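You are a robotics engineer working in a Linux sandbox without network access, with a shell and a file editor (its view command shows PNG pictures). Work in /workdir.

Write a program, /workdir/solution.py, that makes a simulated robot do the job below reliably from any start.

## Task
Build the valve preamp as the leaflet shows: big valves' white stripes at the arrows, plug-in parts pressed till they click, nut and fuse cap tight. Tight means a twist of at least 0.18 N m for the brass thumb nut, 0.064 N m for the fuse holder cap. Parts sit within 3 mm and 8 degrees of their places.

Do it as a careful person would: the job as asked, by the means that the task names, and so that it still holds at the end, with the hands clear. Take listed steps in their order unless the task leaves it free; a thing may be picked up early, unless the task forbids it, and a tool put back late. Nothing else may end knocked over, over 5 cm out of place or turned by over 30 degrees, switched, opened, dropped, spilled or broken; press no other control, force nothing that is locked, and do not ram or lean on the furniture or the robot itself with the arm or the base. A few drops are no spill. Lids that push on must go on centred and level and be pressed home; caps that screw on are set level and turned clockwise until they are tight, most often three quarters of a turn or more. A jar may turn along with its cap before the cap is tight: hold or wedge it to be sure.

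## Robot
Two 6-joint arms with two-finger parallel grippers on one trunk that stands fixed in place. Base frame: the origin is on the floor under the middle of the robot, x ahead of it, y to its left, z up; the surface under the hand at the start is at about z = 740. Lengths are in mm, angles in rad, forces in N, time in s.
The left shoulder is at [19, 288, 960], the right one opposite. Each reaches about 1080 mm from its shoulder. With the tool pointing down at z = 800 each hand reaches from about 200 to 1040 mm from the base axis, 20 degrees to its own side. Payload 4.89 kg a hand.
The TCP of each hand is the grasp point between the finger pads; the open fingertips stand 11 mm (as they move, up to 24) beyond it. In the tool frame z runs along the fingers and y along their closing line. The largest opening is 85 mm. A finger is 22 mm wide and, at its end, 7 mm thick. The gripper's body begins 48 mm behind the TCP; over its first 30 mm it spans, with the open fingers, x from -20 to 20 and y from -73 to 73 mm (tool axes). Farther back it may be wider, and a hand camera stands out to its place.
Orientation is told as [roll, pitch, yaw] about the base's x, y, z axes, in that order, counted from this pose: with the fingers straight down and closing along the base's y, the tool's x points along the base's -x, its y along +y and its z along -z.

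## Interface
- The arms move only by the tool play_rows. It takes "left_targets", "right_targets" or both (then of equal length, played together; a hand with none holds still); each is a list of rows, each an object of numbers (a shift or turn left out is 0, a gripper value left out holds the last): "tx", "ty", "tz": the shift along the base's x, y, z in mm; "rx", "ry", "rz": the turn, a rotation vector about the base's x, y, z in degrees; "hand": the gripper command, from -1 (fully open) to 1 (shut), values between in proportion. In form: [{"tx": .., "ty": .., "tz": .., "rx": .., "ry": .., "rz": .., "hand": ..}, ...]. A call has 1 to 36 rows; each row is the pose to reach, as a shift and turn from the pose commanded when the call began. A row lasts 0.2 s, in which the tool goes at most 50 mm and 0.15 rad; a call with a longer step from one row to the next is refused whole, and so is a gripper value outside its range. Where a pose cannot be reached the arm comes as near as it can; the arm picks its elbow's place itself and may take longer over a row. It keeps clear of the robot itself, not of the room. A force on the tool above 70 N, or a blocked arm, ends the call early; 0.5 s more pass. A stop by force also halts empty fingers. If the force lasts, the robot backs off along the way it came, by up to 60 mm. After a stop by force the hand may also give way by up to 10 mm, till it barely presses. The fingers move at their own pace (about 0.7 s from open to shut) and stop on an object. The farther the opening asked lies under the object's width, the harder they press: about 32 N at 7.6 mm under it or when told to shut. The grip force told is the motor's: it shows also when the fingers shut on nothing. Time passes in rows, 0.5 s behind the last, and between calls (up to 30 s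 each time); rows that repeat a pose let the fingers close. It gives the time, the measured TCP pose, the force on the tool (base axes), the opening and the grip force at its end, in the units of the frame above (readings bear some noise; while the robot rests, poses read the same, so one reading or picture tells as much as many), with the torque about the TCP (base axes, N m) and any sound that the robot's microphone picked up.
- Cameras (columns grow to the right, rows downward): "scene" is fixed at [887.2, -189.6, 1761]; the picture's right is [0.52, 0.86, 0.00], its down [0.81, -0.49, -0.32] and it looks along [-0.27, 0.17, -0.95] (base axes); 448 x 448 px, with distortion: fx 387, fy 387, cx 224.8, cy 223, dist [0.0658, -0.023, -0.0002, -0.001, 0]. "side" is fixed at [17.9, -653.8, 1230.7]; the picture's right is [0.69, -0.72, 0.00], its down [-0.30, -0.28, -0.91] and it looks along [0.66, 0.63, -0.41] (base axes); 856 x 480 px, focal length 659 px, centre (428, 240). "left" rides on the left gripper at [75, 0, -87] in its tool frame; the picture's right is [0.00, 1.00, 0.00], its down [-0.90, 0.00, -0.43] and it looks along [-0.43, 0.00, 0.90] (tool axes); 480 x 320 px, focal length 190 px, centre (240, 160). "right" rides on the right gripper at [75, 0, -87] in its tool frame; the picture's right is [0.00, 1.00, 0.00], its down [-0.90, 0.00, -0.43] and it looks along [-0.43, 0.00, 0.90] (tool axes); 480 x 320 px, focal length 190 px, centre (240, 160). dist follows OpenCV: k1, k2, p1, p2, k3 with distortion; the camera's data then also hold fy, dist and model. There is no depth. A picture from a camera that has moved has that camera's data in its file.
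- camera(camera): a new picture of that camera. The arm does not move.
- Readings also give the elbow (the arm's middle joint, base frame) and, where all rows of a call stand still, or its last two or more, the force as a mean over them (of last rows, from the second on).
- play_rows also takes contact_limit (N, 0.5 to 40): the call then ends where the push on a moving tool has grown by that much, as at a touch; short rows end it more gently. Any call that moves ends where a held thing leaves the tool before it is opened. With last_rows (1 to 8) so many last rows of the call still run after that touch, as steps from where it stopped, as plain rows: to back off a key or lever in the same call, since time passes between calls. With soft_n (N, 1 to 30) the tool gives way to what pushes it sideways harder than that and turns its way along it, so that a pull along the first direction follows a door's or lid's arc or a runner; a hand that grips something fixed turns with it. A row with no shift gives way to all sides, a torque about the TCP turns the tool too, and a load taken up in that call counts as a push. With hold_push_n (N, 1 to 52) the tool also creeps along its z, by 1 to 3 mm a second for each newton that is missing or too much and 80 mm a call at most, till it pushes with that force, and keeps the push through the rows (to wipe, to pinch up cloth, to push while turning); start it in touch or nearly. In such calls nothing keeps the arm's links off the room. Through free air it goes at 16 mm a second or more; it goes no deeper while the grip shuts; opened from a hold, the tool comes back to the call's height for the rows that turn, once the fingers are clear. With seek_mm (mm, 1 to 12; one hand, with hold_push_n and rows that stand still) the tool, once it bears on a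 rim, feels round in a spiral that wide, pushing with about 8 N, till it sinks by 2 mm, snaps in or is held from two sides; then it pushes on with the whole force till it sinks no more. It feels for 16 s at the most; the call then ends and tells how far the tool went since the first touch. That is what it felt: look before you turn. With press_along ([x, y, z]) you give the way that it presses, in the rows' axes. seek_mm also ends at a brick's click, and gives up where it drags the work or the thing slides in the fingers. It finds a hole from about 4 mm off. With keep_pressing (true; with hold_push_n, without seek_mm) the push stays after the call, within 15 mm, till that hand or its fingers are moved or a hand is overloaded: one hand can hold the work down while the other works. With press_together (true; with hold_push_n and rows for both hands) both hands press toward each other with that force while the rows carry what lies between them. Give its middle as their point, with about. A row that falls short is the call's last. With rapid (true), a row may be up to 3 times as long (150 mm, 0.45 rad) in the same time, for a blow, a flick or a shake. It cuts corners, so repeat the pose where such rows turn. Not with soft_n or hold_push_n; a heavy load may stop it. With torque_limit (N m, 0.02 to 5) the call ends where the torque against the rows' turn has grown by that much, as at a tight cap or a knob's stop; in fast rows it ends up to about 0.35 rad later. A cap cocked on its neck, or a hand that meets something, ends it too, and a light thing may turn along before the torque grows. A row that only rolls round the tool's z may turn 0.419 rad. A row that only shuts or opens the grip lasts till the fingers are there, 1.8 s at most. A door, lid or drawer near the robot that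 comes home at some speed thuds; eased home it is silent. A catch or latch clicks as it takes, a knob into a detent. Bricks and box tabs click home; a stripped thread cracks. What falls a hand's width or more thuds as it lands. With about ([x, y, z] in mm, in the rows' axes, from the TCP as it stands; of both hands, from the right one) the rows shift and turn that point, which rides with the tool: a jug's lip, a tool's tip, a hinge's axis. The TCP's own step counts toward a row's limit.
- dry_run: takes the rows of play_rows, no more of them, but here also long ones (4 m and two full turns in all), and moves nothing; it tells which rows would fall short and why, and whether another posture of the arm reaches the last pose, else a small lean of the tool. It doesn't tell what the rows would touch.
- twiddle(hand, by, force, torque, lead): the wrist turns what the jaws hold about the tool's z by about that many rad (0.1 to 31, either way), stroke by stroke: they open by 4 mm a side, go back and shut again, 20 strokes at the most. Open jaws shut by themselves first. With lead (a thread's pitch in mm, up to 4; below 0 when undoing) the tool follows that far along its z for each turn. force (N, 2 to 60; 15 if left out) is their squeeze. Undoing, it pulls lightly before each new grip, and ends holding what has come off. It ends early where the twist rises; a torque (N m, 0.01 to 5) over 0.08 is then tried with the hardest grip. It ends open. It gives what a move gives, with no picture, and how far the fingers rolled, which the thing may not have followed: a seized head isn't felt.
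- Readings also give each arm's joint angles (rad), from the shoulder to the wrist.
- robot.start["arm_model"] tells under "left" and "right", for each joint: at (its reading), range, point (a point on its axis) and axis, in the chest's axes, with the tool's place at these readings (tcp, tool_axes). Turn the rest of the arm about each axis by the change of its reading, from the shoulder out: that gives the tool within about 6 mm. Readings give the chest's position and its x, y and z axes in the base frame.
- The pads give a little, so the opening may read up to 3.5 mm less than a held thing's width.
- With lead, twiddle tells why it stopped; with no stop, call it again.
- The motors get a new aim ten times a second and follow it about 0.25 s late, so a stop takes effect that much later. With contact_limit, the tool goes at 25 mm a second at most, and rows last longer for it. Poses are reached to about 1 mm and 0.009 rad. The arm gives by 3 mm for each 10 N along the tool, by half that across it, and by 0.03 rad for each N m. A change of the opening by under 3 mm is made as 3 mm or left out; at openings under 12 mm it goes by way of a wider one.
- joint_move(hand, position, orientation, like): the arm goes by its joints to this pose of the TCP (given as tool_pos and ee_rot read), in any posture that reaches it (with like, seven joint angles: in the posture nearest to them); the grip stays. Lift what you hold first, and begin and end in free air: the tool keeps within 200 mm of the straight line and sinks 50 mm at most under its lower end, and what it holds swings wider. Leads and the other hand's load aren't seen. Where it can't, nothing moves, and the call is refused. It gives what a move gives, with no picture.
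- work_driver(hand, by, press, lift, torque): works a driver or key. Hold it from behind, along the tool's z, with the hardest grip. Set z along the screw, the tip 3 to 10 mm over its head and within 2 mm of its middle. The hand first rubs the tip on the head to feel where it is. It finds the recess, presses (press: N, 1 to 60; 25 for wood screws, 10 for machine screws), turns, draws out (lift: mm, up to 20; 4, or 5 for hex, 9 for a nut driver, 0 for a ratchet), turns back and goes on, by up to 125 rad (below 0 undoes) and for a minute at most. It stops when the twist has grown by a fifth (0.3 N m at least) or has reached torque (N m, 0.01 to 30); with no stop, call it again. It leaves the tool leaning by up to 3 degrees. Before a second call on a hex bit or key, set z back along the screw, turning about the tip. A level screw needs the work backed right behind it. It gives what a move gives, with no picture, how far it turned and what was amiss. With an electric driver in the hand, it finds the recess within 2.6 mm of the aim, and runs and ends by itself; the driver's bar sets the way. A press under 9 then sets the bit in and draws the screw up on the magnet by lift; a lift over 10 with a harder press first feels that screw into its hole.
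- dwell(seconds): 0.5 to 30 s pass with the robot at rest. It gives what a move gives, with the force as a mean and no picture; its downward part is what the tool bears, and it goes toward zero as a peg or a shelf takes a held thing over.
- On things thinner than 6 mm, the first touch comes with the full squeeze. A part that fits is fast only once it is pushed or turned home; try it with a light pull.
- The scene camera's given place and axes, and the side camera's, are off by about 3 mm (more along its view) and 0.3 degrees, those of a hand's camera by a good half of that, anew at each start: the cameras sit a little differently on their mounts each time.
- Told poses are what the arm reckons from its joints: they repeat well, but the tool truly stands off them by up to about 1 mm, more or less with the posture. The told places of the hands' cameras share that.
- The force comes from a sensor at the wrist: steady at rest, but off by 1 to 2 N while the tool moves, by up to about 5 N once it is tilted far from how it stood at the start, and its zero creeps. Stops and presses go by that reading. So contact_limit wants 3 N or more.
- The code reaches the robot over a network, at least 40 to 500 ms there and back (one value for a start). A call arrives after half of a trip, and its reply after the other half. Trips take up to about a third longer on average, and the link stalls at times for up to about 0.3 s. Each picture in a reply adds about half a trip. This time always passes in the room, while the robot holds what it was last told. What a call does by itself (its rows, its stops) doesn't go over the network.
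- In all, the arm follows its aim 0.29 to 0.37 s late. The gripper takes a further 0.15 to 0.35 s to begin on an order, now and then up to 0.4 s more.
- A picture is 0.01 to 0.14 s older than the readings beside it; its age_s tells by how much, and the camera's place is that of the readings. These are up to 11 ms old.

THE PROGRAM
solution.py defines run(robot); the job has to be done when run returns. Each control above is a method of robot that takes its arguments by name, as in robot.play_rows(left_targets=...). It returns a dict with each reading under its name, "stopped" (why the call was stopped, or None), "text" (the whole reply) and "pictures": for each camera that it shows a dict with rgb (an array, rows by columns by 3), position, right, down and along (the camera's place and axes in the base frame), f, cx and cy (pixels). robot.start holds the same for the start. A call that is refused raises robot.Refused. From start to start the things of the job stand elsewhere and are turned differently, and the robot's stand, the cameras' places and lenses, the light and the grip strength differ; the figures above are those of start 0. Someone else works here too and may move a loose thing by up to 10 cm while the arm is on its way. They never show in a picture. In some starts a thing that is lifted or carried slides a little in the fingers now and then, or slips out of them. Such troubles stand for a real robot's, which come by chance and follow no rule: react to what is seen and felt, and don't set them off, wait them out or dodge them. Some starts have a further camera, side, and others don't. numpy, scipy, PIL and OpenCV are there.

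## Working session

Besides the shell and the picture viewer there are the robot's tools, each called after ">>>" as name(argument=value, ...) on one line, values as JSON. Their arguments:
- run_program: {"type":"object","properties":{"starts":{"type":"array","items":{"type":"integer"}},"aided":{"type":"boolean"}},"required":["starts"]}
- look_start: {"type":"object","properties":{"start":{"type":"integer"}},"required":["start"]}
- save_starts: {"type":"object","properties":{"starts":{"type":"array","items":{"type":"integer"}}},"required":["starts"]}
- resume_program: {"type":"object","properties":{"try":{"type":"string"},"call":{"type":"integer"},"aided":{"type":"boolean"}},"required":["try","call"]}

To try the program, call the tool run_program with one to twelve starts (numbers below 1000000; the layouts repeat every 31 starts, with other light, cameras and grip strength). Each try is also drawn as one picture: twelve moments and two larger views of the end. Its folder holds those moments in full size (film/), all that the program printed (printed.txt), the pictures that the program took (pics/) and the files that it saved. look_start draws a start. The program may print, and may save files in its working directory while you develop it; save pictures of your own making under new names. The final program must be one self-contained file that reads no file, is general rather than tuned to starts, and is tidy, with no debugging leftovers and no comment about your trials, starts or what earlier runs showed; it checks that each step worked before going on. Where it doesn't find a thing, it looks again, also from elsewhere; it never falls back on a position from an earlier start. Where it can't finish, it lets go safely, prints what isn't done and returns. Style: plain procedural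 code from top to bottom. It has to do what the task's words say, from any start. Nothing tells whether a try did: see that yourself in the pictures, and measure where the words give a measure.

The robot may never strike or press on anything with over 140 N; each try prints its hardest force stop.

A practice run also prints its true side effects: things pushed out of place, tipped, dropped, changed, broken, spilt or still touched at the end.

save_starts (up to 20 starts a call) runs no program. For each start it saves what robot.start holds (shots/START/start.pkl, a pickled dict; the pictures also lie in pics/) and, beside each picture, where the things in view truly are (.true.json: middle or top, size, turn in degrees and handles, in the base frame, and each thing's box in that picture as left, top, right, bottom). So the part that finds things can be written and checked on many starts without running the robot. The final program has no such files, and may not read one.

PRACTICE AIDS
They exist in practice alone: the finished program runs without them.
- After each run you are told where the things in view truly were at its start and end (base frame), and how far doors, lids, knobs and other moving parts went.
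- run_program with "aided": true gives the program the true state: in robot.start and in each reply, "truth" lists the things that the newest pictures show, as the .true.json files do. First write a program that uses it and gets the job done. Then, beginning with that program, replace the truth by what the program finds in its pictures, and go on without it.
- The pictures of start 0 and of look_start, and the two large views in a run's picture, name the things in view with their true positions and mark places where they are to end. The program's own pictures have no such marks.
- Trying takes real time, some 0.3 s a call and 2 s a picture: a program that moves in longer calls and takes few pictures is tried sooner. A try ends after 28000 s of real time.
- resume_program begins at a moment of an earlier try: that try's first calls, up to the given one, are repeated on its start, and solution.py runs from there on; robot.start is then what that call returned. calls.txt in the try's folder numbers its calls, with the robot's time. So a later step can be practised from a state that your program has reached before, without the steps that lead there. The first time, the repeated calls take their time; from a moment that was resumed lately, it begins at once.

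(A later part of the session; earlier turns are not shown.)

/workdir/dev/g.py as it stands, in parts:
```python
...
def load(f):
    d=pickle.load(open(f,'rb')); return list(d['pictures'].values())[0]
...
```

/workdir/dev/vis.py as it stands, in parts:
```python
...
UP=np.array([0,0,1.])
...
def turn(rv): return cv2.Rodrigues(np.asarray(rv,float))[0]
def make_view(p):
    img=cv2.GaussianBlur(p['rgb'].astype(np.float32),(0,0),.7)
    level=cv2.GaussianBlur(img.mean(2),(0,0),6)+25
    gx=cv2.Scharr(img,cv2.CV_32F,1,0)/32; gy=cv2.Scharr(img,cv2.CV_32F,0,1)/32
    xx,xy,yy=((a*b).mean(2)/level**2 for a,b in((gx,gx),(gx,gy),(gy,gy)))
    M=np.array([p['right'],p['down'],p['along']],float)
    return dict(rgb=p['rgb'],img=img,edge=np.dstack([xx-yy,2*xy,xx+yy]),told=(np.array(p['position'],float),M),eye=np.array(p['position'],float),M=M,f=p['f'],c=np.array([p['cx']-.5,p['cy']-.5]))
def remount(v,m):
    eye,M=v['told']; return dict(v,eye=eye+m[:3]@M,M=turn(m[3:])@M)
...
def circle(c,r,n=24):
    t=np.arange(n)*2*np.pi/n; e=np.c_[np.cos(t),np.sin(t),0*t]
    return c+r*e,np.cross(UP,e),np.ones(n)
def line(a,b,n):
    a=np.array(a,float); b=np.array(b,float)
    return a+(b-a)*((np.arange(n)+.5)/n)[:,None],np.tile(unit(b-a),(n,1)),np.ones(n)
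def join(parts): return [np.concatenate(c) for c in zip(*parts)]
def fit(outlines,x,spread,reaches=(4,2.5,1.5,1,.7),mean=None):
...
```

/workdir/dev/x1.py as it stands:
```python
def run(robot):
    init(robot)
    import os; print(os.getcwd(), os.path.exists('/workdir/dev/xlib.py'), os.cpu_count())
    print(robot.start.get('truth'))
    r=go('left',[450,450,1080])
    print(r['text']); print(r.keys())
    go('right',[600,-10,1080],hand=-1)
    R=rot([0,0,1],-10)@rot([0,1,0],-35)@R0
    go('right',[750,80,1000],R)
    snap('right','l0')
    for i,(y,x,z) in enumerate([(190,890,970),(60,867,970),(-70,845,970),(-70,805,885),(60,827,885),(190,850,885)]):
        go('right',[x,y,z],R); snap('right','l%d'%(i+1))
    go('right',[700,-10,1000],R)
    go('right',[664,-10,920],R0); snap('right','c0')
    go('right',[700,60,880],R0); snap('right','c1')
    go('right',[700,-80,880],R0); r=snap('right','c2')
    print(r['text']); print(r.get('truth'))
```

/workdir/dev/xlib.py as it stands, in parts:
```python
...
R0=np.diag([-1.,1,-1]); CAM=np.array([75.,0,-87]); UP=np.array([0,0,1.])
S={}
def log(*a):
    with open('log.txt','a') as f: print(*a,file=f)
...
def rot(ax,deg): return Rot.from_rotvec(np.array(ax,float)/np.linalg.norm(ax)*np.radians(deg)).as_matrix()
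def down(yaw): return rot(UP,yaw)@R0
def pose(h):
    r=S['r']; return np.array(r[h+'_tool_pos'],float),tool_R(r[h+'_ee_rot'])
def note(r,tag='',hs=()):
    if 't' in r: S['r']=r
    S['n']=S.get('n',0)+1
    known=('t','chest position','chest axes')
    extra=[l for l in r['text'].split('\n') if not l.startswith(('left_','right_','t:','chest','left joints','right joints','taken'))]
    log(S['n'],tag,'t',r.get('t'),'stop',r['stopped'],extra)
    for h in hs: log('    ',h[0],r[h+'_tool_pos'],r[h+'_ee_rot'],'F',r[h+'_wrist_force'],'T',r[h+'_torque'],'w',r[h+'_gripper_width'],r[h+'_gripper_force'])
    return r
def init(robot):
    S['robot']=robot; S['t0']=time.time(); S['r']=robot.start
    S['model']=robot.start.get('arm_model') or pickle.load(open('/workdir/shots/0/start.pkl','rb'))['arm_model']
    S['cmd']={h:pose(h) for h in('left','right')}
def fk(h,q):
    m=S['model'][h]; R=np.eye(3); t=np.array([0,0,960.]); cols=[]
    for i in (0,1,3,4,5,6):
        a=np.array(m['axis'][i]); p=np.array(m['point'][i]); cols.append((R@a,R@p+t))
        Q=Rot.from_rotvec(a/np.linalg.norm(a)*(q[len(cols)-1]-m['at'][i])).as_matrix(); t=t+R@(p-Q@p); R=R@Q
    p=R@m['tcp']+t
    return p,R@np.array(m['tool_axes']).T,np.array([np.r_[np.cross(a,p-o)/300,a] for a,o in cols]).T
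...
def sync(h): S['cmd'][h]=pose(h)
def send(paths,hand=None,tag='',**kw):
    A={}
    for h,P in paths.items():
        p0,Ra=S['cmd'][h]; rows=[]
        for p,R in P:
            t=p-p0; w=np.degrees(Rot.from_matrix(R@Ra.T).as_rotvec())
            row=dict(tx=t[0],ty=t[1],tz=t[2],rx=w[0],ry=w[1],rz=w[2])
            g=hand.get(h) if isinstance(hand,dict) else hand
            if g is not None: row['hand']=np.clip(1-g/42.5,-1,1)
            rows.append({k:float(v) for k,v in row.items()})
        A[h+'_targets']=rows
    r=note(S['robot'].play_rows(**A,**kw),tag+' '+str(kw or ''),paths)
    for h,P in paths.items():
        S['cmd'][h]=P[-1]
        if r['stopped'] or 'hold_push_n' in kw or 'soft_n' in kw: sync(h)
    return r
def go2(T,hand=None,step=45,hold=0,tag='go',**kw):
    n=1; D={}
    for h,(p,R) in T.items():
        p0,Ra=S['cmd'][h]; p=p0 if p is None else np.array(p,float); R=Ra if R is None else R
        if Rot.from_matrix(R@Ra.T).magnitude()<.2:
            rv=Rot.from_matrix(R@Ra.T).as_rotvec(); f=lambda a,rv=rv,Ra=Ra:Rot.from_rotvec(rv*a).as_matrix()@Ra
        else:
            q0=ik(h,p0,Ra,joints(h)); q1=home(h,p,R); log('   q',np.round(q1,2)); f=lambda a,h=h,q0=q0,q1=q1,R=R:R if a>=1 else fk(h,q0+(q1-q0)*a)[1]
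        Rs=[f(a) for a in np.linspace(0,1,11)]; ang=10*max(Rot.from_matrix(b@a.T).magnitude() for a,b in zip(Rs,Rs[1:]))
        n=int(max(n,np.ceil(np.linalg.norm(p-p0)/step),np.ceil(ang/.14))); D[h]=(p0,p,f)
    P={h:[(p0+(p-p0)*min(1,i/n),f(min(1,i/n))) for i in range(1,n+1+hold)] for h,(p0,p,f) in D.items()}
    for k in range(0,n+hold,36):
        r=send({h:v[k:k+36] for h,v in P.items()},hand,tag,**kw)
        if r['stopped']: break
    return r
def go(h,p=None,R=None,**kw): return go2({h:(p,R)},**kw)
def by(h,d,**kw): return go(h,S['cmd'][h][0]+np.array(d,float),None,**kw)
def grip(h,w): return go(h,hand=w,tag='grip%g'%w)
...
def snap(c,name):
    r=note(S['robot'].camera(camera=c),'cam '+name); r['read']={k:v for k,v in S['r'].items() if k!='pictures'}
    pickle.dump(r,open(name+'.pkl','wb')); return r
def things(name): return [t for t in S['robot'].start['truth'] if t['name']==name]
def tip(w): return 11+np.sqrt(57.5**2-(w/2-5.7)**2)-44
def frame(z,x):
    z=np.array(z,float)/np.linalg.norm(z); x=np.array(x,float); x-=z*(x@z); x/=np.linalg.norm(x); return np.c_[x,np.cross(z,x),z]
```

```bash
cd /workdir
python3 - <<'E'
s=open('dev/xlib.py').read()
s=s.replace("'right joints','taken'))","'right joints','taken','stops so','stopped in'))")
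s=s.replace("        p0,Ra=S['cmd'][h]; p=p0 if p is None","        if p is not None and R is not None and not kw: sync(h)\n        p0,Ra=S['cmd'][h]; p=p0 if p is None")
s=s.replace("log('   q',np.round(q1,2)); ","")
s=s.replace("if r['stopped'] or 'hold_push_n' in kw or 'soft_n' in kw: sync(h)","if r['stopped'] or 'hold_push_n' in kw or 'soft_n' in kw: sync('left'); sync('right')")
open('dev/xlib.py','w').write(s)
E
cat > dev/xc.py <<'E'
SITES=dict(bolt=(-100,43),rect=(-20,45),out1=(45,45),out2=(108,45),c1=(-68,-35),c2=(-21,-35),in1=(28,-35),in2=(77,-35),fuse=(-120,-40),knob=(124,-40))
def chassis_lines():
    P=[]
    for n,h,r in [('rect',13,16.5),('out1',13,16.5),('out2',13,16.5),('c1',12.3,15.7),('c2',12.3,15.7),('in1',9.4,11.8),('in2',9.4,11.8),('in1',8.4,6.2),('in2',8.4,6.2),('rect',12.3,4.2),('out1',12.3,4.2),('out2',12.3,4.2)]:
        P.append(circle(np.r_[SITES[n],h],r,int(r*1.5)))
    a,b=149.6,84.6
    return join(P+[line([-a,-b,-1],[a,-b,-1],40),line([-a,b,-1],[a,b,-1],40),line([a,-b,-1],[a,b,-1],24),line([-a,-b,-1],[-a,b,-1],24)])
CX,CT,CW=chassis_lines()
def view(h,name): return make_view(snap(h,name)['pictures'][h])
def calibrate(h):
    t=things('preamp chassis')[0]; c=np.array(t['centre']); V=[]
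    for yaw in (-80,80,0):
        go(h,[c[0],c[1],910],down(yaw),hold=1); V.append(view(h,'cal_%s%d'%(h,yaw)))
    def out(x):
        Z=turn([0,0,x[3]]); return [(remount(v,x[4:]),CX@Z.T+x[:3],CT@Z.T,CW) for v in V]
    x,s,_,_=fit(out,np.r_[c[:2],795,np.radians(t['yaw']),np.zeros(6)],[3,3,1,.02,2,2,2,.005,.005,.005])
    log('calib',h,x.round(4),s); S['m'+h]=x[4:]; S['ch']=x[:4]
def relocate(h,name):
    v=remount(view(h,name),S['m'+h])
    def out(x):
        Z=turn([0,0,x[3]]); return [(v,CX@Z.T+x[:3],CT@Z.T,CW)]
    x,s,_,_=fit(out,S['ch'],[2,2,.5,.01],(2.5,1.5,1,.7)); log('chassis',x.round(3),round(s,2)); S['ch']=x
def site(n,hh=0): return S['ch'][:3]+turn([0,0,S['ch'][3]])@np.r_[SITES[n],hh]
def settle(h,p,R):
    go(h,p,R,hold=1)
    for i in range(2):
        e=p-pose(h)[0]
        if np.linalg.norm(e[:2])<.35: break
        by(h,e)
def pick(h,name,w,depth,i=0,yaw=0,squeeze=10):
    t=things(name)[i]; p=np.array(t['centre']); p[2]=t['foot_top_z'][1]-depth+tip(w)
    go(h,p+[0,0,130],down(yaw),hand=min(85,w+20)); go(h,p,down(yaw),hold=1); grip(h,max(0,w-squeeze)); by(h,[0,0,150])
    return p[2]-t['foot_top_z'][0]
def above(h,n,drop,hh,yaw=0):
    go(h,site(n,hh+drop+30),down(yaw),hold=1); relocate(h,'at_'+n+str(S['n'])); settle(h,site(n,hh+drop+4),down(yaw))
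def height(h,drop,tag): log('HEIGHT',tag,round(pose(h)[0][2]-drop-S['ch'][2],1))
E
cat > dev/x4.py <<'E'
def run(robot):
    init(robot); h='left'
    go('right',[500,-380,1050],R0); calibrate(h)
    for name,w,depth,seat in [('rubber transformer pad',56,4,0),('ring transformer',57,22,4),('steel clamp disc',50,6,34)]:
        d=pick(h,name,w,depth); above(h,'bolt',d,56)
        by(h,[0,0,-(60-seat)-1],contact_limit=4); height(h,d,name); grip(h,w+14); by(h,[0,0,80])
    d=pick(h,'brass thumb nut',26,9); above(h,'bolt',d,56)
    by(h,[0,0,-24],contact_limit=3); height(h,d,'nut')
    for i in range(4):
        r=note(robot.twiddle(hand=h,by=8,force=15,torque=.23,lead=1.),'twiddle',[h]); height(h,d,'nut'); sync(h)
        if r['stopped'] or 'twist' in r['text']: break
    grip(h,40); by(h,[0,0,60]); snap(h,'nut_done')
    d=pick(h,'cartridge fuse',6,9); above(h,'fuse',d,21)
    by(h,[0,0,-24],contact_limit=3); height(h,d,'fuse'); grip(h,20); by(h,[0,0,60]); snap(h,'fuse_done')
    d=pick(h,'fuse holder cap',23,12); above(h,'fuse',d,33)
    by(h,[0,0,-34],contact_limit=3); height(h,d,'cap')
    for i in range(4):
        r=note(robot.twiddle(hand=h,by=8,force=15,torque=.082,lead=1.),'twiddle',[h]); height(h,d,'cap'); sync(h)
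        if r['stopped'] or 'twist' in r['text']: break
    grip(h,37); by(h,[0,0,60]); snap(h,'cap_done')
    for i,n in enumerate(('c1','c2')):
        d=pick(h,'filter capacitor',25,18,i,squeeze=25); above(h,n,d,13)
        if i==0:
            by(h,[0,0,-20],contact_limit=3); height(h,d,n)
            for k in range(10): by(h,[0,0,-1.5],hold=1); height(h,d,n)
        else:
            by(h,[0,0,-3]); go(h,hold=4,hold_push_n=20,seek_mm=4); height(h,d,n)
        grip(h,33); by(h,[0,0,80])
E
cat dev/xlib.py dev/vis.py dev/xc.py dev/x4.py > solution.py
```

```text
(no output)
```

>>> run_program(starts=[0], aided=true)

```text
start 0: the program ran to its end; ended at 403 s after 121 calls; force stops 0; side effects: none; picture: runs/007_start0/film.png
truly, at the start (base frame, mm): preamp chassis middle [664.0, -10.0, 800.0], turned -89.0 degrees; rubber transformer pad middle [736.0, 211.0, 763.0], turned -89.0 degrees; ring transformer middle [533.0, 215.0, 764.0], turned 138.0 degrees; steel clamp disc middle [734.0, 311.0, 764.0], turned -89.0 degrees; cartridge fuse middle [523.0, 78.0, 765.0], turned -89.0 degrees; brass thumb nut middle [626.0, 276.0, 755.0], turned -175.0 degrees; rectifier valve middle [758.0, -328.0, 768.0], turned 98.0 degrees; output valve middle [665.0, -201.0, 764.0], turned 69.0 degrees; output valve middle [671.0, -374.0, 764.0], turned -178.0 degrees; small input valve middle [596.0, -230.0, 759.0], turned 140.0 degrees; valve shield middle [482.0, -104.0, 780.0], turned -92.0 degrees; small input valve middle [615.0, -265.0, 777.0], turned -12.0 degrees; valve shield middle [494.0, -336.0, 780.0], turned 23.0 degrees; filter capacitor middle [463.0, 254.0, 771.0], turned 168.0 degrees; filter capacitor middle [527.0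, 364.0, 771.0], turned 98.0 degrees; fuse holder cap middle [545.0, -31.0, 761.0], turned -64.0 degrees
truly, at the end (base frame, mm): preamp chassis middle [664.0, -10.0, 800.0], turned -89.0 degrees; rubber transformer pad middle [706.0, 90.0, 799.0], turned -89.0 degrees; ring transformer middle [706.0, 90.0, 816.0], turned 137.0 degrees; steel clamp disc middle [734.0, 311.0, 764.0], turned -91.0 degrees; cartridge fuse middle [622.0, 109.0, 813.0], turned -83.0 degrees; brass thumb nut middle [706.0, 91.0, 845.0], turned -47.0 degrees; rectifier valve middle [757.0, -327.0, 768.0], turned 98.0 degrees; output valve middle [665.0, -201.0, 764.0], turned 69.0 degrees; output valve middle [671.0, -373.0, 764.0], turned -178.0 degrees; small input valve middle [596.0, -230.0, 759.0], turned 140.0 degrees; valve shield middle [483.0, -104.0, 780.0], turned -92.0 degrees; small input valve middle [615.0, -265.0, 777.0], turned -12.0 degrees; valve shield middle [494.0, -336.0, 780.0], turned 23.0 degrees; filter capacitor middle [628.0, 57.0, 820.0], turned 169.0 degrees; filter capacitor middle [629.0, 11.0, 819.0], turned 98.0 degrees; fuse holder cap middle [622.0, 109.0, 821.0], turned 132.0 degrees
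```

```bash
cd /workdir; d=$(ls -d runs/* | tail -1); echo $d; grep -E "^(calib|chassis)" $d/log.txt; grep -B2 HEIGHT $d/log.txt | grep -v '^--' | sed 's/stop None//; s/ \[\]$//' | cut -c1-420
```

```text
runs/007_start0
calib left [ 6.643700e+02 -1.058120e+01  7.948442e+02 -1.557000e+00  5.898000e-01
chassis [664.109 -10.512 794.754  -1.559] 0.69
chassis [664.302 -10.724 794.667  -1.557] 0.68
chassis [664.273 -10.884 794.588  -1.557] 0.69
chassis [664.103 -10.695 794.797  -1.557] 0.69
chassis [664.175 -10.52  794.711  -1.558] 0.61
chassis [664.132 -10.46  794.564  -1.558] 0.59
chassis [664.366 -10.613 794.811  -1.557] 0.54
chassis [664.404 -10.445 794.571  -1.556] 0.53
17 go {'contact_limit': 4} t 27.4 stop stopped in row 2 (left hand): the force on the tool changed by as much as was asked; the commanded pose now lies on the row's line, as far along as the tool got
     l [706.1, 90.0, 817.2] [0.002, 0.0, 0.0] F [-0.3, 0.7, 1.0] T [-0.01, 0.0, 0.01] w 55.9 27.8
HEIGHT rubber transformer pad 2.4
29 go {'contact_limit': 4} t 44.3 stop stopped in row 2 (left hand): the force on the tool changed by as much as was asked; the commanded pose now lies on the row's line, as far along as the tool got
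     l [706.6, 90.3, 829.4] [0.0, 0.0, 0.0] F [-0.2, 0.2, -2.2] T [-0.06, -0.06, 0.0] w 56.2 30.4
HEIGHT ring transformer 6.9
41 go {'contact_limit': 4} t 59.8 stop stopped in row 1 (left hand): the force on the tool changed by as much as was asked; the commanded pose now lies on the row's line, as far along as the tool got
     l [706.3, 88.8, 853.5] [-0.003, -0.003, 0.0] F [-0.1, 0.1, 1.4] T [0.04, -0.03, 0.0] w 40.3 0.7
HEIGHT steel clamp disc 37.7
52 go {'contact_limit': 3} t 74.0 stop stopped in row 1 (left hand): the force on the tool changed by as much as was asked; the commanded pose now lies on the row's line, as far along as the tool got
     l [706.0, 90.0, 877.3] [0.002, -0.002, -0.003] F [-0.4, -0.3, -0.8] T [0.04, -0.08, 0.0] w 25.5 27.2
HEIGHT nut 54.5
53 twiddle t 104.9  ['fingers rolled: 7.994', 'strokes: 4']
     l [705.4, 90.7, 875.8] [0.002, -0.005, -1.714] F [-0.8, -0.6, -0.4] T [0.09, -0.13, -0.03] w 39.5 0.1
HEIGHT nut 53.0
54 twiddle t 145.1  ['fingers rolled: 7.994', 'strokes: 4']
     l [705.7, 90.9, 874.5] [-0.012, 0.0, -0.291] F [-0.5, 0.1, -0.1] T [0.0, -0.08, -0.03] w 38.4 0.1
HEIGHT nut 51.7
55 twiddle t 176.0  ['fingers rolled: 7.994', 'strokes: 4']
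     l [705.7, 90.7, 873.8] [-0.007, -0.014, -2.005] F [-0.7, -0.2, -0.4] T [0.02, -0.12, -0.03] w 38.4 0.0
HEIGHT nut 51.0
56 twiddle t 226.1 stop it turns too hard, or the strokes slip, at about 0.03 N m ['fingers rolled: 4.922', 'strokes: 4', 'stopped: it turns too hard, or the strokes slip, at about 0.03 N m']
     l [706.5, 91.7, 876.0] [-0.024, 0.017, -0.12] F [-0.5, -0.4, 0.0] T [0.06, -0.08, 0.0] w 36.9 0.0
HEIGHT nut 53.2
69 go {'contact_limit': 3} t 240.8 stop stopped in row 1 (left hand): the force on the tool changed by as much as was asked; the commanded pose now lies on the row's line, as far along as the tool got
     l [623.2, 109.8, 862.8] [0.003, -0.004, -0.002] F [-0.9, -0.2, -0.6] T [0.03, -0.13, -0.03] w 6.5 30.7
HEIGHT fuse 20.7
82 go {'contact_limit': 3} t 255.8 stop stopped in row 1 (left hand): the force on the tool changed by as much as was asked; the commanded pose now lies on the row's line, as far along as the tool got
     l [621.9, 109.4, 849.1] [-0.002, -0.002, -0.002] F [-2.2, 0.9, -5.0] T [-0.01, -0.18, 0.0] w 22.0 25.1
HEIGHT cap 18.3
83 twiddle t 286.7  ['fingers rolled: 7.994', 'strokes: 4']
     l [622.3, 109.5, 850.8] [0.005, 0.0, -1.715] F [-0.3, -0.4, 0.0] T [0.07, -0.06, -0.01] w 32.7 0.2
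HEIGHT cap 20.0
84 twiddle t 326.3  ['fingers rolled: 7.994', 'strokes: 4']
     l [622.0, 109.5, 849.5] [0.01, -0.015, -0.284] F [-0.7, 0.3, -0.7] T [-0.04, -0.13, -0.03] w 32.7 0.1
HEIGHT cap 18.7
85 twiddle t 353.6 stop the twist at the wrist rose to the torque asked for ['fingers rolled: 4.782', 'strokes: 4', 'stopped: the twist at the wrist rose to the torque asked for']
     l [622.2, 109.6, 848.8] [0.018, 0.002, -1.759] F [-0.9, 0.2, -0.4] T [-0.01, -0.15, -0.02] w 33.4 0.2
HEIGHT cap 18.0
96 go {'contact_limit': 3} t 369.6 stop stopped in row 1 (left hand): the force on the tool changed by as much as was asked; the commanded pose now lies on the row's line, as far along as the tool got
     l [628.7, 57.1, 856.6] [-0.002, -0.001, -0.002] F [-0.8, 0.4, -1.3] T [-0.01, -0.1, -0.02] w 24.3 31.8
HEIGHT c1 11.7
97 go  t 370.7 
     l [628.6, 57.2, 856.5] [-0.002, -0.001, 0.0] F [-1.4, 0.6, 1.3] T [0.05, -0.1, -0.02] w 24.3 31.3
HEIGHT c1 11.6
98 go  t 371.8 
     l [628.4, 57.0, 853.0] [-0.002, -0.001, 0.0] F [-0.9, 0.2, -0.6] T [0.04, -0.08, -0.01] w 24.3 31.8
HEIGHT c1 8.1
99 go  t 372.9 
     l [628.5, 57.3, 852.0] [-0.004, -0.001, 0.0] F [-0.6, 0.0, -0.5] T [0.04, -0.1, -0.01] w 24.3 32.0
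HEIGHT c1 7.1
100 go  t 374.1 
     l [628.5, 57.3, 850.8] [-0.004, -0.001, 0.0] F [-0.6, 0.1, -0.4] T [0.01, -0.09, -0.01] w 24.3 32.1
HEIGHT c1 5.9
101 go  t 375.2 
     l [628.5, 57.3, 848.7] [-0.002, -0.001, 0.0] F [-1.1, 0.2, -0.4] T [0.01, -0.14, 0.01] w 24.3 31.7
HEIGHT c1 3.8
102 go  t 376.3 
     l [628.6, 57.1, 848.5] [0.0, 0.002, 0.0] F [-3.2, 1.3, 2.1] T [0.1, -0.01, 0.02] w 24.3 32.1
HEIGHT c1 3.6
103 go  t 377.4 
     l [628.5, 57.2, 848.4] [-0.002, -0.002, 0.0] F [-2.0, 0.4, 4.3] T [0.12, -0.02, 0.01] w 24.3 31.9
HEIGHT c1 3.5
104 go  t 378.5 
     l [628.5, 57.2, 848.3] [-0.002, -0.002, 0.0] F [-3.0, 1.0, 8.5] T [0.1, -0.01, 0.02] w 24.3 31.9
HEIGHT c1 3.4
105 go  t 379.6 
     l [628.5, 57.2, 848.3] [-0.002, -0.002, 0.0] F [-3.4, 1.4, 10.7] T [0.08, 0.03, 0.01] w 24.3 31.5
HEIGHT c1 3.4
106 go  t 380.8 
     l [628.6, 57.2, 848.2] [-0.002, -0.002, 0.0] F [-4.4, 2.0, 14.9] T [0.08, 0.06, 0.02] w 24.3 31.3
HEIGHT c1 3.3
119 go {'hold_push_n': 20, 'seek_mm': 4} t 400.2 stop stopped in row 5 (left hand): it sank and bears again, or is held from two sides; the commanded pose is now the measured one ['the left tool went since the first touch: [-0.2, 0.3, -9.1]', 'heard: snap']
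     l [629.2, 10.4, 846.8] [0.004, 0.001, -0.002] F [-1.1, 0.1, 0.7] T [0.02, -0.09, -0.02] w 24.7 31.9
HEIGHT c2 2.1
```

```bash
cd /workdir
grep -h "gain knob" shots/*/pics/*.true.json | python3 -c "
import sys,json
for l in sys.stdin:
    print([t for t in json.loads(l)['things'] if 'knob' in t['name']])" | sort | uniq | cut -c1-220| head -30
python3 - <<'E'
import sys,pickle; sys.path.insert(0,'dev')
from xlib import *
S['model']=pickle.load(open('shots/0/start.pkl','rb'))['arm_model']
def links(h,q):
    m=S['model'][h]; R=np.eye(3); t=np.array([0,0,960.]); out=[]
    for k,i in enumerate((0,1,3,4,5,6)):
        a=np.array(m['axis'][i]); p=np.array(m['point'][i]); out.append((R@p+t).round().tolist())
        Q=Rot.from_rotvec(a/np.linalg.norm(a)*(q[k]-m['at'][i])).as_matrix(); t=t+R@(p-Q@p); R=R@Q
    return out
for n in ('ring_c','ring_d'):
    r=pickle.load(open(f'runs/006_start0/{n}.pkl','rb'))['read']
    for h in('left','right'):
        q=np.delete(r[h+'_joint angles'],2); print(n,h,q,links(h,q),r[h+'_tool_pos'],fk(h,q)[0].round())
E
```

```text
[{'name': 'large gain knob', 'centre': [639.0, 107.0, 758.0], 'size': [30.0, 30.0, 19.0], 'yaw': -145.0, 'tilt': 0, 'foot_top_z': [749.0, 768.0], 'box': [208, 183, 217, 194]}]
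[{'name': 'large gain knob', 'centre': [639.0, 107.0, 758.0], 'size': [30.0, 30.0, 19.0], 'yaw': -145.0, 'tilt': 0, 'foot_top_z': [749.0, 768.0], 'box': [217, 151, 232, 166]}]
[{'name': 'large gain knob', 'centre': [639.0, 107.0, 758.0], 'size': [30.0, 30.0, 19.0], 'yaw': -145.0, 'tilt': 0, 'foot_top_z': [749.0, 768.0], 'box': [312, 276, 330, 294]}]
[{'name': 'large gain knob', 'centre': [639.0, 107.0, 758.0], 'size': [30.0, 30.0, 19.0], 'yaw': -145.0, 'tilt': 0, 'foot_top_z': [749.0, 768.0], 'box': [425, 126, 445, 140]}]
ring_c left [0.168 0.323 1.969 2.463 0.806 0.239] [[60.0, 420.0, 960.0], [37.0, 284.0, 960.0], [192.0, 390.0, 1363.0], [482.0, 341.0, 1104.0], [461.0, 216.0, 1104.0], [559.0, 129.0, 1050.0]] [560.0, 29.6, 949.8] [559.  29. 949.]
ring_c right [ 0.115  0.356  2.019  2.545  0.62  -1.358] [[60.0, -420.0, 960.0], [44.0, -283.0, 960.0], [206.0, -396.0, 1358.0], [476.0, -365.0, 1076.0], [462.0, -239.0, 1076.0], [560.0, -145.0, 1036.0]] [560.0, -28.4, 954.1] [561. -29. 954.]
ring_d left [0.168 0.323 1.967 2.463 0.806 0.239] [[60.0, 420.0, 960.0], [37.0, 284.0, 960.0], [192.0, 390.0, 1363.0], [483.0, 341.0, 1105.0], [461.0, 216.0, 1105.0], [559.0, 129.0, 1051.0]] [560.0, 29.7, 949.9] [560.  29. 950.]
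ring_d right [ 0.03   0.871  1.911  3.924  0.038 -0.445] [[60.0, -420.0, 960.0], [56.0, -282.0, 960.0], [385.0, -403.0, 1234.0], [523.0, -399.0, 867.0], [519.0, -272.0, 867.0], [561.0, -171.0, 956.0]] [561.3, -28.6, 953.6] [561. -29. 954.]
```

```bash
cd /workdir; cat > dev/x5.py <<'E'
import os
def T(name,i=0):
    t=[t for t in S['r']['truth'] if t['name']==name]; log('TRUTH',name,[(a['centre'],a['yaw'],a['tilt']) for a in t])
H=np.array([540,-20,980.])
def vpose(h): return frame([0,1 if h=='right' else -1,-1],[-1,0,0])
def shows(b,name,dist,back=45):
    a='left' if b=='right' else 'right'; RB=vpose(b); RA=frame(vpose(a)[:,2],RB[:,2])
    go2({b:(H,RB),a:(H+RB[:,2]*dist-RA[:,2]*back,RA)},hold=1)
    snap(b,name+'_own')
    for k in range(4):
        if k:
            p,R=S['cmd'][b]; s=1 if b=='left' else -1
            send({b:[(p,R@rot(UP,s*(-180 if k==2 else 90)*j/8*(1 if k<3 else -1))) for j in (1,2,3,4,5,6,7,8,8)]})
        snap(a,name+'_%d'%k)
    go(a,[500,380 if a=='left' else -380,1050],R0)
def handover(name,i,direction,w,L,ha,depth):
    a,b='right','left'; t=things(name)[i]; ax=np.array([np.cos(np.radians(direction)),np.sin(np.radians(direction)),0])
    p=np.array(t['centre'])+ax*(ha-L/2)+UP*(tip(w)-9); R=frame(-UP,-ax)
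    go(a,p+UP*130,R,hand=w+16); snap(a,name[:4]+'_lying'); go(a,p,R,hold=1); grip(a,0); by(a,[0,0,150])
    RB=vpose(b); RA=frame(vpose(a)[:,2],RB[:,2]); top=H+RB[:,2]*(tip(w)-depth)
    go2({a:(top+RB[:,2]*(L-ha)-RA[:,2]*(tip(w)-9),RA),b:(H-RB[:,2]*70,RB)},hand={b:w+16},hold=1)
    snap(b,name[:4]+'_offer_b'); snap(a,name[:4]+'_offer_a')
    go(b,H,RB,hold=1); go2({a:(None,None),b:(None,None)},hand={b:0},tag='grip'); go2({a:(None,None),b:(None,None)},hand={a:w+16},tag='grip')
    by(a,-RA[:,2]*45); return L-depth+tip(w)
def plug(h,n,d,hh,yaw,name,w):
    above(h,n,d,hh,yaw); by(h,[0,0,-2]); go(h,hold=4,hold_push_n=26,seek_mm=4); height(h,d,n); T(name)
def run(robot):
    init(robot); s=int(os.getcwd().split('start')[-1])
    if s==0:
        go('right',[500,-380,1050],R0); calibrate('left'); go('left',[500,350,1050],R0)
        d=handover('output valve',1,92,30,90,38,26); shows('left','out',35)
        go('left',site('out2',190),R0); plug('left','out2',d,12,0,'output valve',30)
        for k in range(6):
            go('left',None,rot(UP,-25)@S['cmd']['left'][1],hold=1,hold_push_n=8); height('left',d,'turn'); T('output valve')
        grip('left',44); by('left',[0,0,80]); go('left',[500,350,1050],R0)
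        d=handover('rectifier valve',0,8,40,104,45,22); shows('left','rect',45)
    if s==23:
        h='right'; go('left',[500,380,1050],R0); calibrate(h)
        for name,w,depth,n,err in [('rectifier valve',30,26,'rect',0),('output valve',30,26,'out1',12)]:
            d=pick(h,name,w,depth,squeeze=30); shows(h,n,40); go(h,site(n,210),R0)
            plug(h,n,d,12,things('preamp chassis')[0]['yaw']-things(name)[0]['yaw']+err+(360 if things(name)[0]['yaw']>90 else 0),name,w); grip(h,46); by(h,[0,0,100])
        for name,w,depth,n,hh in [('small input valve',21,22,'in1',10),('valve shield',29,18,'in1',58)]:
            d=pick(h,name,w,depth,squeeze=30); shows(h,name[:4],20); go(h,site(n,210),R0)
            if 'shield' in name:
                above(h,n,d,hh); by(h,[0,0,-48],contact_limit=4); height(h,d,n); go(h,hold=4,hold_push_n=26,seek_mm=3); height(h,d,n); T(name)
            else: plug(h,n,d,hh,0,name,w)
            grip(h,w+8); by(h,[0,0,100])
    if s==3:
        h='right'; go('left',[500,380,1050],R0); calibrate(h)
        d=pick(h,'large gain knob',30,13,yaw=0,squeeze=30); shows(h,'knob',5); go(h,site('knob',150),R0)
        plug(h,'knob',d,16,0,'large gain knob',30); grip(h,44); by(h,[0,0,100]); snap(h,'knob_on')
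    if s==31:
        h='left'; go('right',[500,-380,1050],R0); calibrate(h)
        for name,w,depth,seat in [('rubber transformer pad',56,5,0),('ring transformer',57,22,4),('steel clamp disc',50,9,34)]:
            d=pick(h,name,w,depth); above(h,'bolt',d,56)
            by(h,[0,0,-(60-seat)-1],contact_limit=4); height(h,d,name); grip(h,w+14); by(h,[0,0,80]); T(name)
        n='brass thumb nut'; d=pick(h,n,26,11); above(h,'bolt',d,56,yaw=100)
        by(h,[0,0,-24],contact_limit=3); height(h,d,'nut'); T(n)
        for i in range(8):
            p,R=S['cmd'][h]
            r=send({h:[(p,R@rot(UP,22.5*j)) for j in range(1,13)]},hold_push_n=3,torque_limit=.1); height(h,d,'nut'); T(n)
            if r['stopped']: break
            grip(h,36); T(n); p,R=S['cmd'][h]; send({h:[(p,R@rot(UP,-22.5*j)) for j in range(1,13)]}); grip(h,0)
        r=note(robot.twiddle(hand=h,by=3,force=30,torque=.23,lead=1.),'twiddle',[h]); height(h,d,'nut'); T(n)
E
cat dev/xlib.py dev/vis.py dev/xc.py dev/x5.py > solution.py
cat > showlog.sh <<'E'
#!/bin/bash
grep -B${3:-2} -E "$2" $1/log.txt | grep -v '^--' | sed 's/stop None//; s/ \[\]$//; s/; the commanded pose[^[]*/ /; s/stop stopped in//; s/the force on the tool changed by as much as was asked/TOUCH/' | cut -c1-300
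E
chmod +x showlog.sh
```

```text
(no output)
```

>>> run_program(starts=[0,23,3,31], aided=true)

```text
start 0: the program ran to its end; ended at 116 s after 67 calls; force stops 0; side effects: preamp valve0 is still touched; picture: runs/008_start0/film.png
truly, at the start (base frame, mm): preamp chassis middle [664.0, -10.0, 800.0], turned -89.0 degrees; rubber transformer pad middle [736.0, 211.0, 763.0], turned -89.0 degrees; ring transformer middle [533.0, 215.0, 764.0], turned 138.0 degrees; steel clamp disc middle [734.0, 311.0, 764.0], turned -89.0 degrees; cartridge fuse middle [523.0, 78.0, 765.0], turned -89.0 degrees; brass thumb nut middle [626.0, 276.0, 755.0], turned -175.0 degrees; rectifier valve middle [758.0, -328.0, 768.0], turned 98.0 degrees; output valve middle [665.0, -201.0, 764.0], turned 69.0 degrees; output valve middle [671.0, -374.0, 764.0], turned -178.0 degrees; small input valve middle [596.0, -230.0, 759.0], turned 140.0 degrees; valve shield middle [482.0, -104.0, 780.0], turned -92.0 degrees; small input valve middle [615.0, -265.0, 777.0], turned -12.0 degrees; valve shield middle [494.0, -336.0, 780.0], turned 23.0 degrees; filter capacitor middle [463.0, 254.0, 771.0], turned 168.0 degrees; filter capacitor middle [527.0, 364.0, 771.0], turned 98.0 degrees; fuse holder cap middle [545.0, -31.0, 761.0], turned -64.0 degrees
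truly, at the end (base frame, mm): preamp chassis middle [664.0, -10.0, 800.0], turned -89.0 degrees; rubber transformer pad middle [736.0, 211.0, 763.0], turned -89.0 degrees; ring transformer middle [533.0, 215.0, 764.0], turned 138.0 degrees; steel clamp disc middle [734.0, 311.0, 764.0], turned -89.0 degrees; cartridge fuse middle [523.0, 78.0, 765.0], turned -89.0 degrees; brass thumb nut middle [626.0, 276.0, 755.0], turned -175.0 degrees; rectifier valve middle [538.0, -56.0, 944.0], turned -51.0 degrees; output valve middle [665.0, -201.0, 764.0], turned 69.0 degrees; output valve middle [711.0, -117.0, 844.0], turned 15.0 degrees; small input valve middle [596.0, -230.0, 759.0], turned 140.0 degrees; valve shield middle [482.0, -104.0, 780.0], turned -92.0 degrees; small input valve middle [615.0, -265.0, 777.0], turned -12.0 degrees; valve shield middle [494.0, -335.0, 780.0], turned 23.0 degrees; filter capacitor middle [463.0, 254.0, 771.0], turned 168.0 degrees; filter capacitor middle [526.0, 364.0, 771.0], turned 98.0 degrees; fuse holder cap middle [545.0, -31.0, 761.0], turned -64.0 degrees

start 23: the program ran to its end; ended at 213 s after 100 calls; force stops 0; side effects: preamp valve2 broken; picture: runs/008_start23/film.png
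truly, at the start (base frame, mm): preamp chassis middle [521.0, 96.0, 800.0], turned -91.0 degrees; rubber transformer pad middle [601.0, 314.0, 763.0], turned -91.0 degrees; ring transformer middle [519.0, 339.0, 764.0], turned 33.0 degrees; steel clamp disc middle [604.0, 414.0, 764.0], turned -91.0 degrees; cartridge fuse middle [383.0, 190.0, 765.0], turned -91.0 degrees; brass thumb nut middle [462.0, 501.0, 755.0], turned -78.0 degrees; rectifier valve middle [583.0, -195.0, 802.0], turned -51.0 degrees; output valve middle [650.0, -120.0, 785.0], turned 108.0 degrees; output valve middle [617.0, -311.0, 764.0], turned -58.0 degrees; small input valve middle [473.0, -105.0, 777.0], turned 113.0 degrees; valve shield middle [400.0, -90.0, 780.0], turned -4.0 degrees; small input valve middle [456.0, -173.0, 777.0], turned -82.0 degrees; valve shield middle [367.0, -205.0, 780.0], turned 51.0 degrees; filter capacitor middle [437.0, 391.0, 771.0], turned -112.0 degrees; filter capacitor middle [390.0, 425.0, 771.0], turned -69.0 degrees; fuse holder cap middle [334.0, 102.0, 761.0], turned -162.0 degrees
truly, at the end (base frame, mm): preamp chassis middle [520.0, 96.0, 800.0], turned -92.0 degrees; rubber transformer pad middle [601.0, 314.0, 763.0], turned -91.0 degrees; ring transformer middle [519.0, 339.0, 764.0], turned 33.0 degrees; steel clamp disc middle [604.0, 414.0, 764.0], turned -91.0 degrees; cartridge fuse middle [383.0, 190.0, 765.0], turned -91.0 degrees; brass thumb nut middle [462.0, 501.0, 755.0], turned -78.0 degrees; rectifier valve middle [566.0, 115.0, 851.0], turned -87.0 degrees; output valve middle [564.0, 50.0, 844.0], turned -82.0 degrees; output valve middle [-7735.0, 729.0, -60001.0], turned -24.0 degrees; small input valve middle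 [485.0, 69.0, 827.0], turned 110.0 degrees; valve shield middle [485.0, 69.0, 828.0], turned -17.0 degrees; small input valve middle [455.0, -173.0, 777.0], turned -82.0 degrees; valve shield middle [367.0, -205.0, 780.0], turned 51.0 degrees; filter capacitor middle [437.0, 391.0, 771.0], turned -112.0 degrees; filter capacitor middle [390.0, 425.0, 771.0], turned -69.0 degrees; fuse holder cap middle [334.0, 102.0, 761.0], turned -162.0 degrees

start 3: the program ran to its end; ended at 68 s after 30 calls; force stops 0; side effects: none; picture: runs/008_start3/film.png
truly, at the start (base frame, mm): preamp chassis middle [515.0, 40.0, 800.0], turned -90.0 degrees; rubber transformer pad middle [590.0, 260.0, 763.0], turned -90.0 degrees; ring transformer middle [310.0, 290.0, 763.0], turned -44.0 degrees; steel clamp disc middle [590.0, 360.0, 764.0], turned -90.0 degrees; brass thumb nut middle [481.0, 283.0, 755.0], turned -75.0 degrees; rectifier valve middle [505.0, -329.0, 768.0], turned 86.0 degrees; output valve middle [630.0, -186.0, 764.0], turned -153.0 degrees; output valve middle [653.0, -351.0, 785.0], turned 174.0 degrees; small input valve middle [518.0, -189.0, 777.0], turned 79.0 degrees; valve shield middle [683.0, -279.0, 755.0], turned 97.0 degrees; small input valve middle [456.0, -291.0, 777.0], turned -33.0 degrees; valve shield middle [411.0, -362.0, 780.0], turned -13.0 degrees; filter capacitor middle [366.0, 388.0, 771.0], turned -67.0 degrees; filter capacitor middle [369.0, 162.0, 771.0], turned -6.0 degrees; fuse holder cap middle [299.0, 61.0, 751.0], turned -95.0 degrees; large gain knob middle [639.0, 107.0, 758.0], turned -145.0 degrees
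truly, at the end (base frame, mm): preamp chassis middle [515.0, 40.0, 800.0], turned -90.0 degrees; rubber transformer pad middle [590.0, 260.0, 763.0], turned -90.0 degrees; ring transformer middle [310.0, 290.0, 763.0], turned -44.0 degrees; steel clamp disc middle [590.0, 360.0, 764.0], turned -90.0 degrees; cartridge fuse middle [375.0, 130.0, 765.0], turned -90.0 degrees; brass thumb nut middle [481.0, 283.0, 755.0], turned -75.0 degrees; rectifier valve middle [505.0, -329.0, 768.0], turned 86.0 degrees; output valve middle [630.0, -186.0, 764.0], turned -153.0 degrees; output valve middle [653.0, -351.0, 785.0], turned 174.0 degrees; small input valve middle [518.0, -189.0, 777.0], turned 79.0 degrees; valve shield middle [683.0, -279.0, 755.0], turned 97.0 degrees; small input valve middle [456.0, -291.0, 777.0], turned -33.0 degrees; valve shield middle [411.0, -362.0, 780.0], turned -13.0 degrees; filter capacitor middle [366.0, 388.0, 771.0], turned -67.0 degrees; filter capacitor middle [369.0, 162.0, 771.0], turned -6.0 degrees; fuse holder cap middle [299.0, 61.0, 751.0], turned -95.0 degrees

start 31: the program ran to its end; ended at 125 s after 55 calls; force stops 0; side effects: none; picture: runs/008_start31/film.png
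truly, at the start (base frame, mm): preamp chassis middle [664.0, -10.0, 800.0], turned -89.0 degrees; rubber transformer pad middle [736.0, 211.0, 763.0], turned -89.0 degrees; ring transformer middle [533.0, 215.0, 764.0], turned 138.0 degrees; steel clamp disc middle [734.0, 311.0, 764.0], turned -89.0 degrees; cartridge fuse middle [523.0, 78.0, 765.0], turned -89.0 degrees; brass thumb nut middle [626.0, 276.0, 755.0], turned -175.0 degrees; rectifier valve middle [758.0, -327.0, 768.0], turned 98.0 degrees; output valve middle [665.0, -201.0, 764.0], turned 70.0 degrees; output valve middle [671.0, -373.0, 764.0], turned -178.0 degrees; small input valve middle [596.0, -230.0, 759.0], turned 140.0 degrees; valve shield middle [483.0, -103.0, 780.0], turned -92.0 degrees; small input valve middle [615.0, -264.0, 777.0], turned -12.0 degrees; valve shield middle [494.0, -335.0, 780.0], turned 23.0 degrees; filter capacitor middle [463.0, 254.0, 771.0], turned 168.0 degrees; filter capacitor middle [526.0, 364.0, 771.0], turned 98.0 degrees; fuse holder cap middle [545.0, -31.0, 761.0], turned -64.0 degrees
truly, at the end (base frame, mm): preamp chassis middle [664.0, -10.0, 800.0], turned -89.0 degrees; rubber transformer pad middle [706.0, 91.0, 799.0], turned -90.0 degrees; ring transformer middle [706.0, 91.0, 816.0], turned 137.0 degrees; steel clamp disc middle [706.0, 91.0, 834.0], turned -124.0 degrees; cartridge fuse middle [523.0, 78.0, 765.0], turned -89.0 degrees; brass thumb nut middle [564.0, 252.0, 755.0], turned -179.0 degrees; rectifier valve middle [758.0, -327.0, 768.0], turned 98.0 degrees; output valve middle [665.0, -201.0, 764.0], turned 70.0 degrees; output valve middle [671.0, -373.0, 764.0], turned -178.0 degrees; small input valve middle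 [596.0, -230.0, 759.0], turned 140.0 degrees; valve shield middle [483.0, -103.0, 780.0], turned -92.0 degrees; small input valve middle [615.0, -264.0, 777.0], turned -12.0 degrees; valve shield middle [494.0, -335.0, 780.0], turned 23.0 degrees; filter capacitor middle [463.0, 254.0, 771.0], turned 168.0 degrees; filter capacitor middle [526.0, 364.0, 771.0], turned 98.0 degrees; fuse holder cap middle [545.0, -31.0, 761.0], turned -64.0 degrees
```

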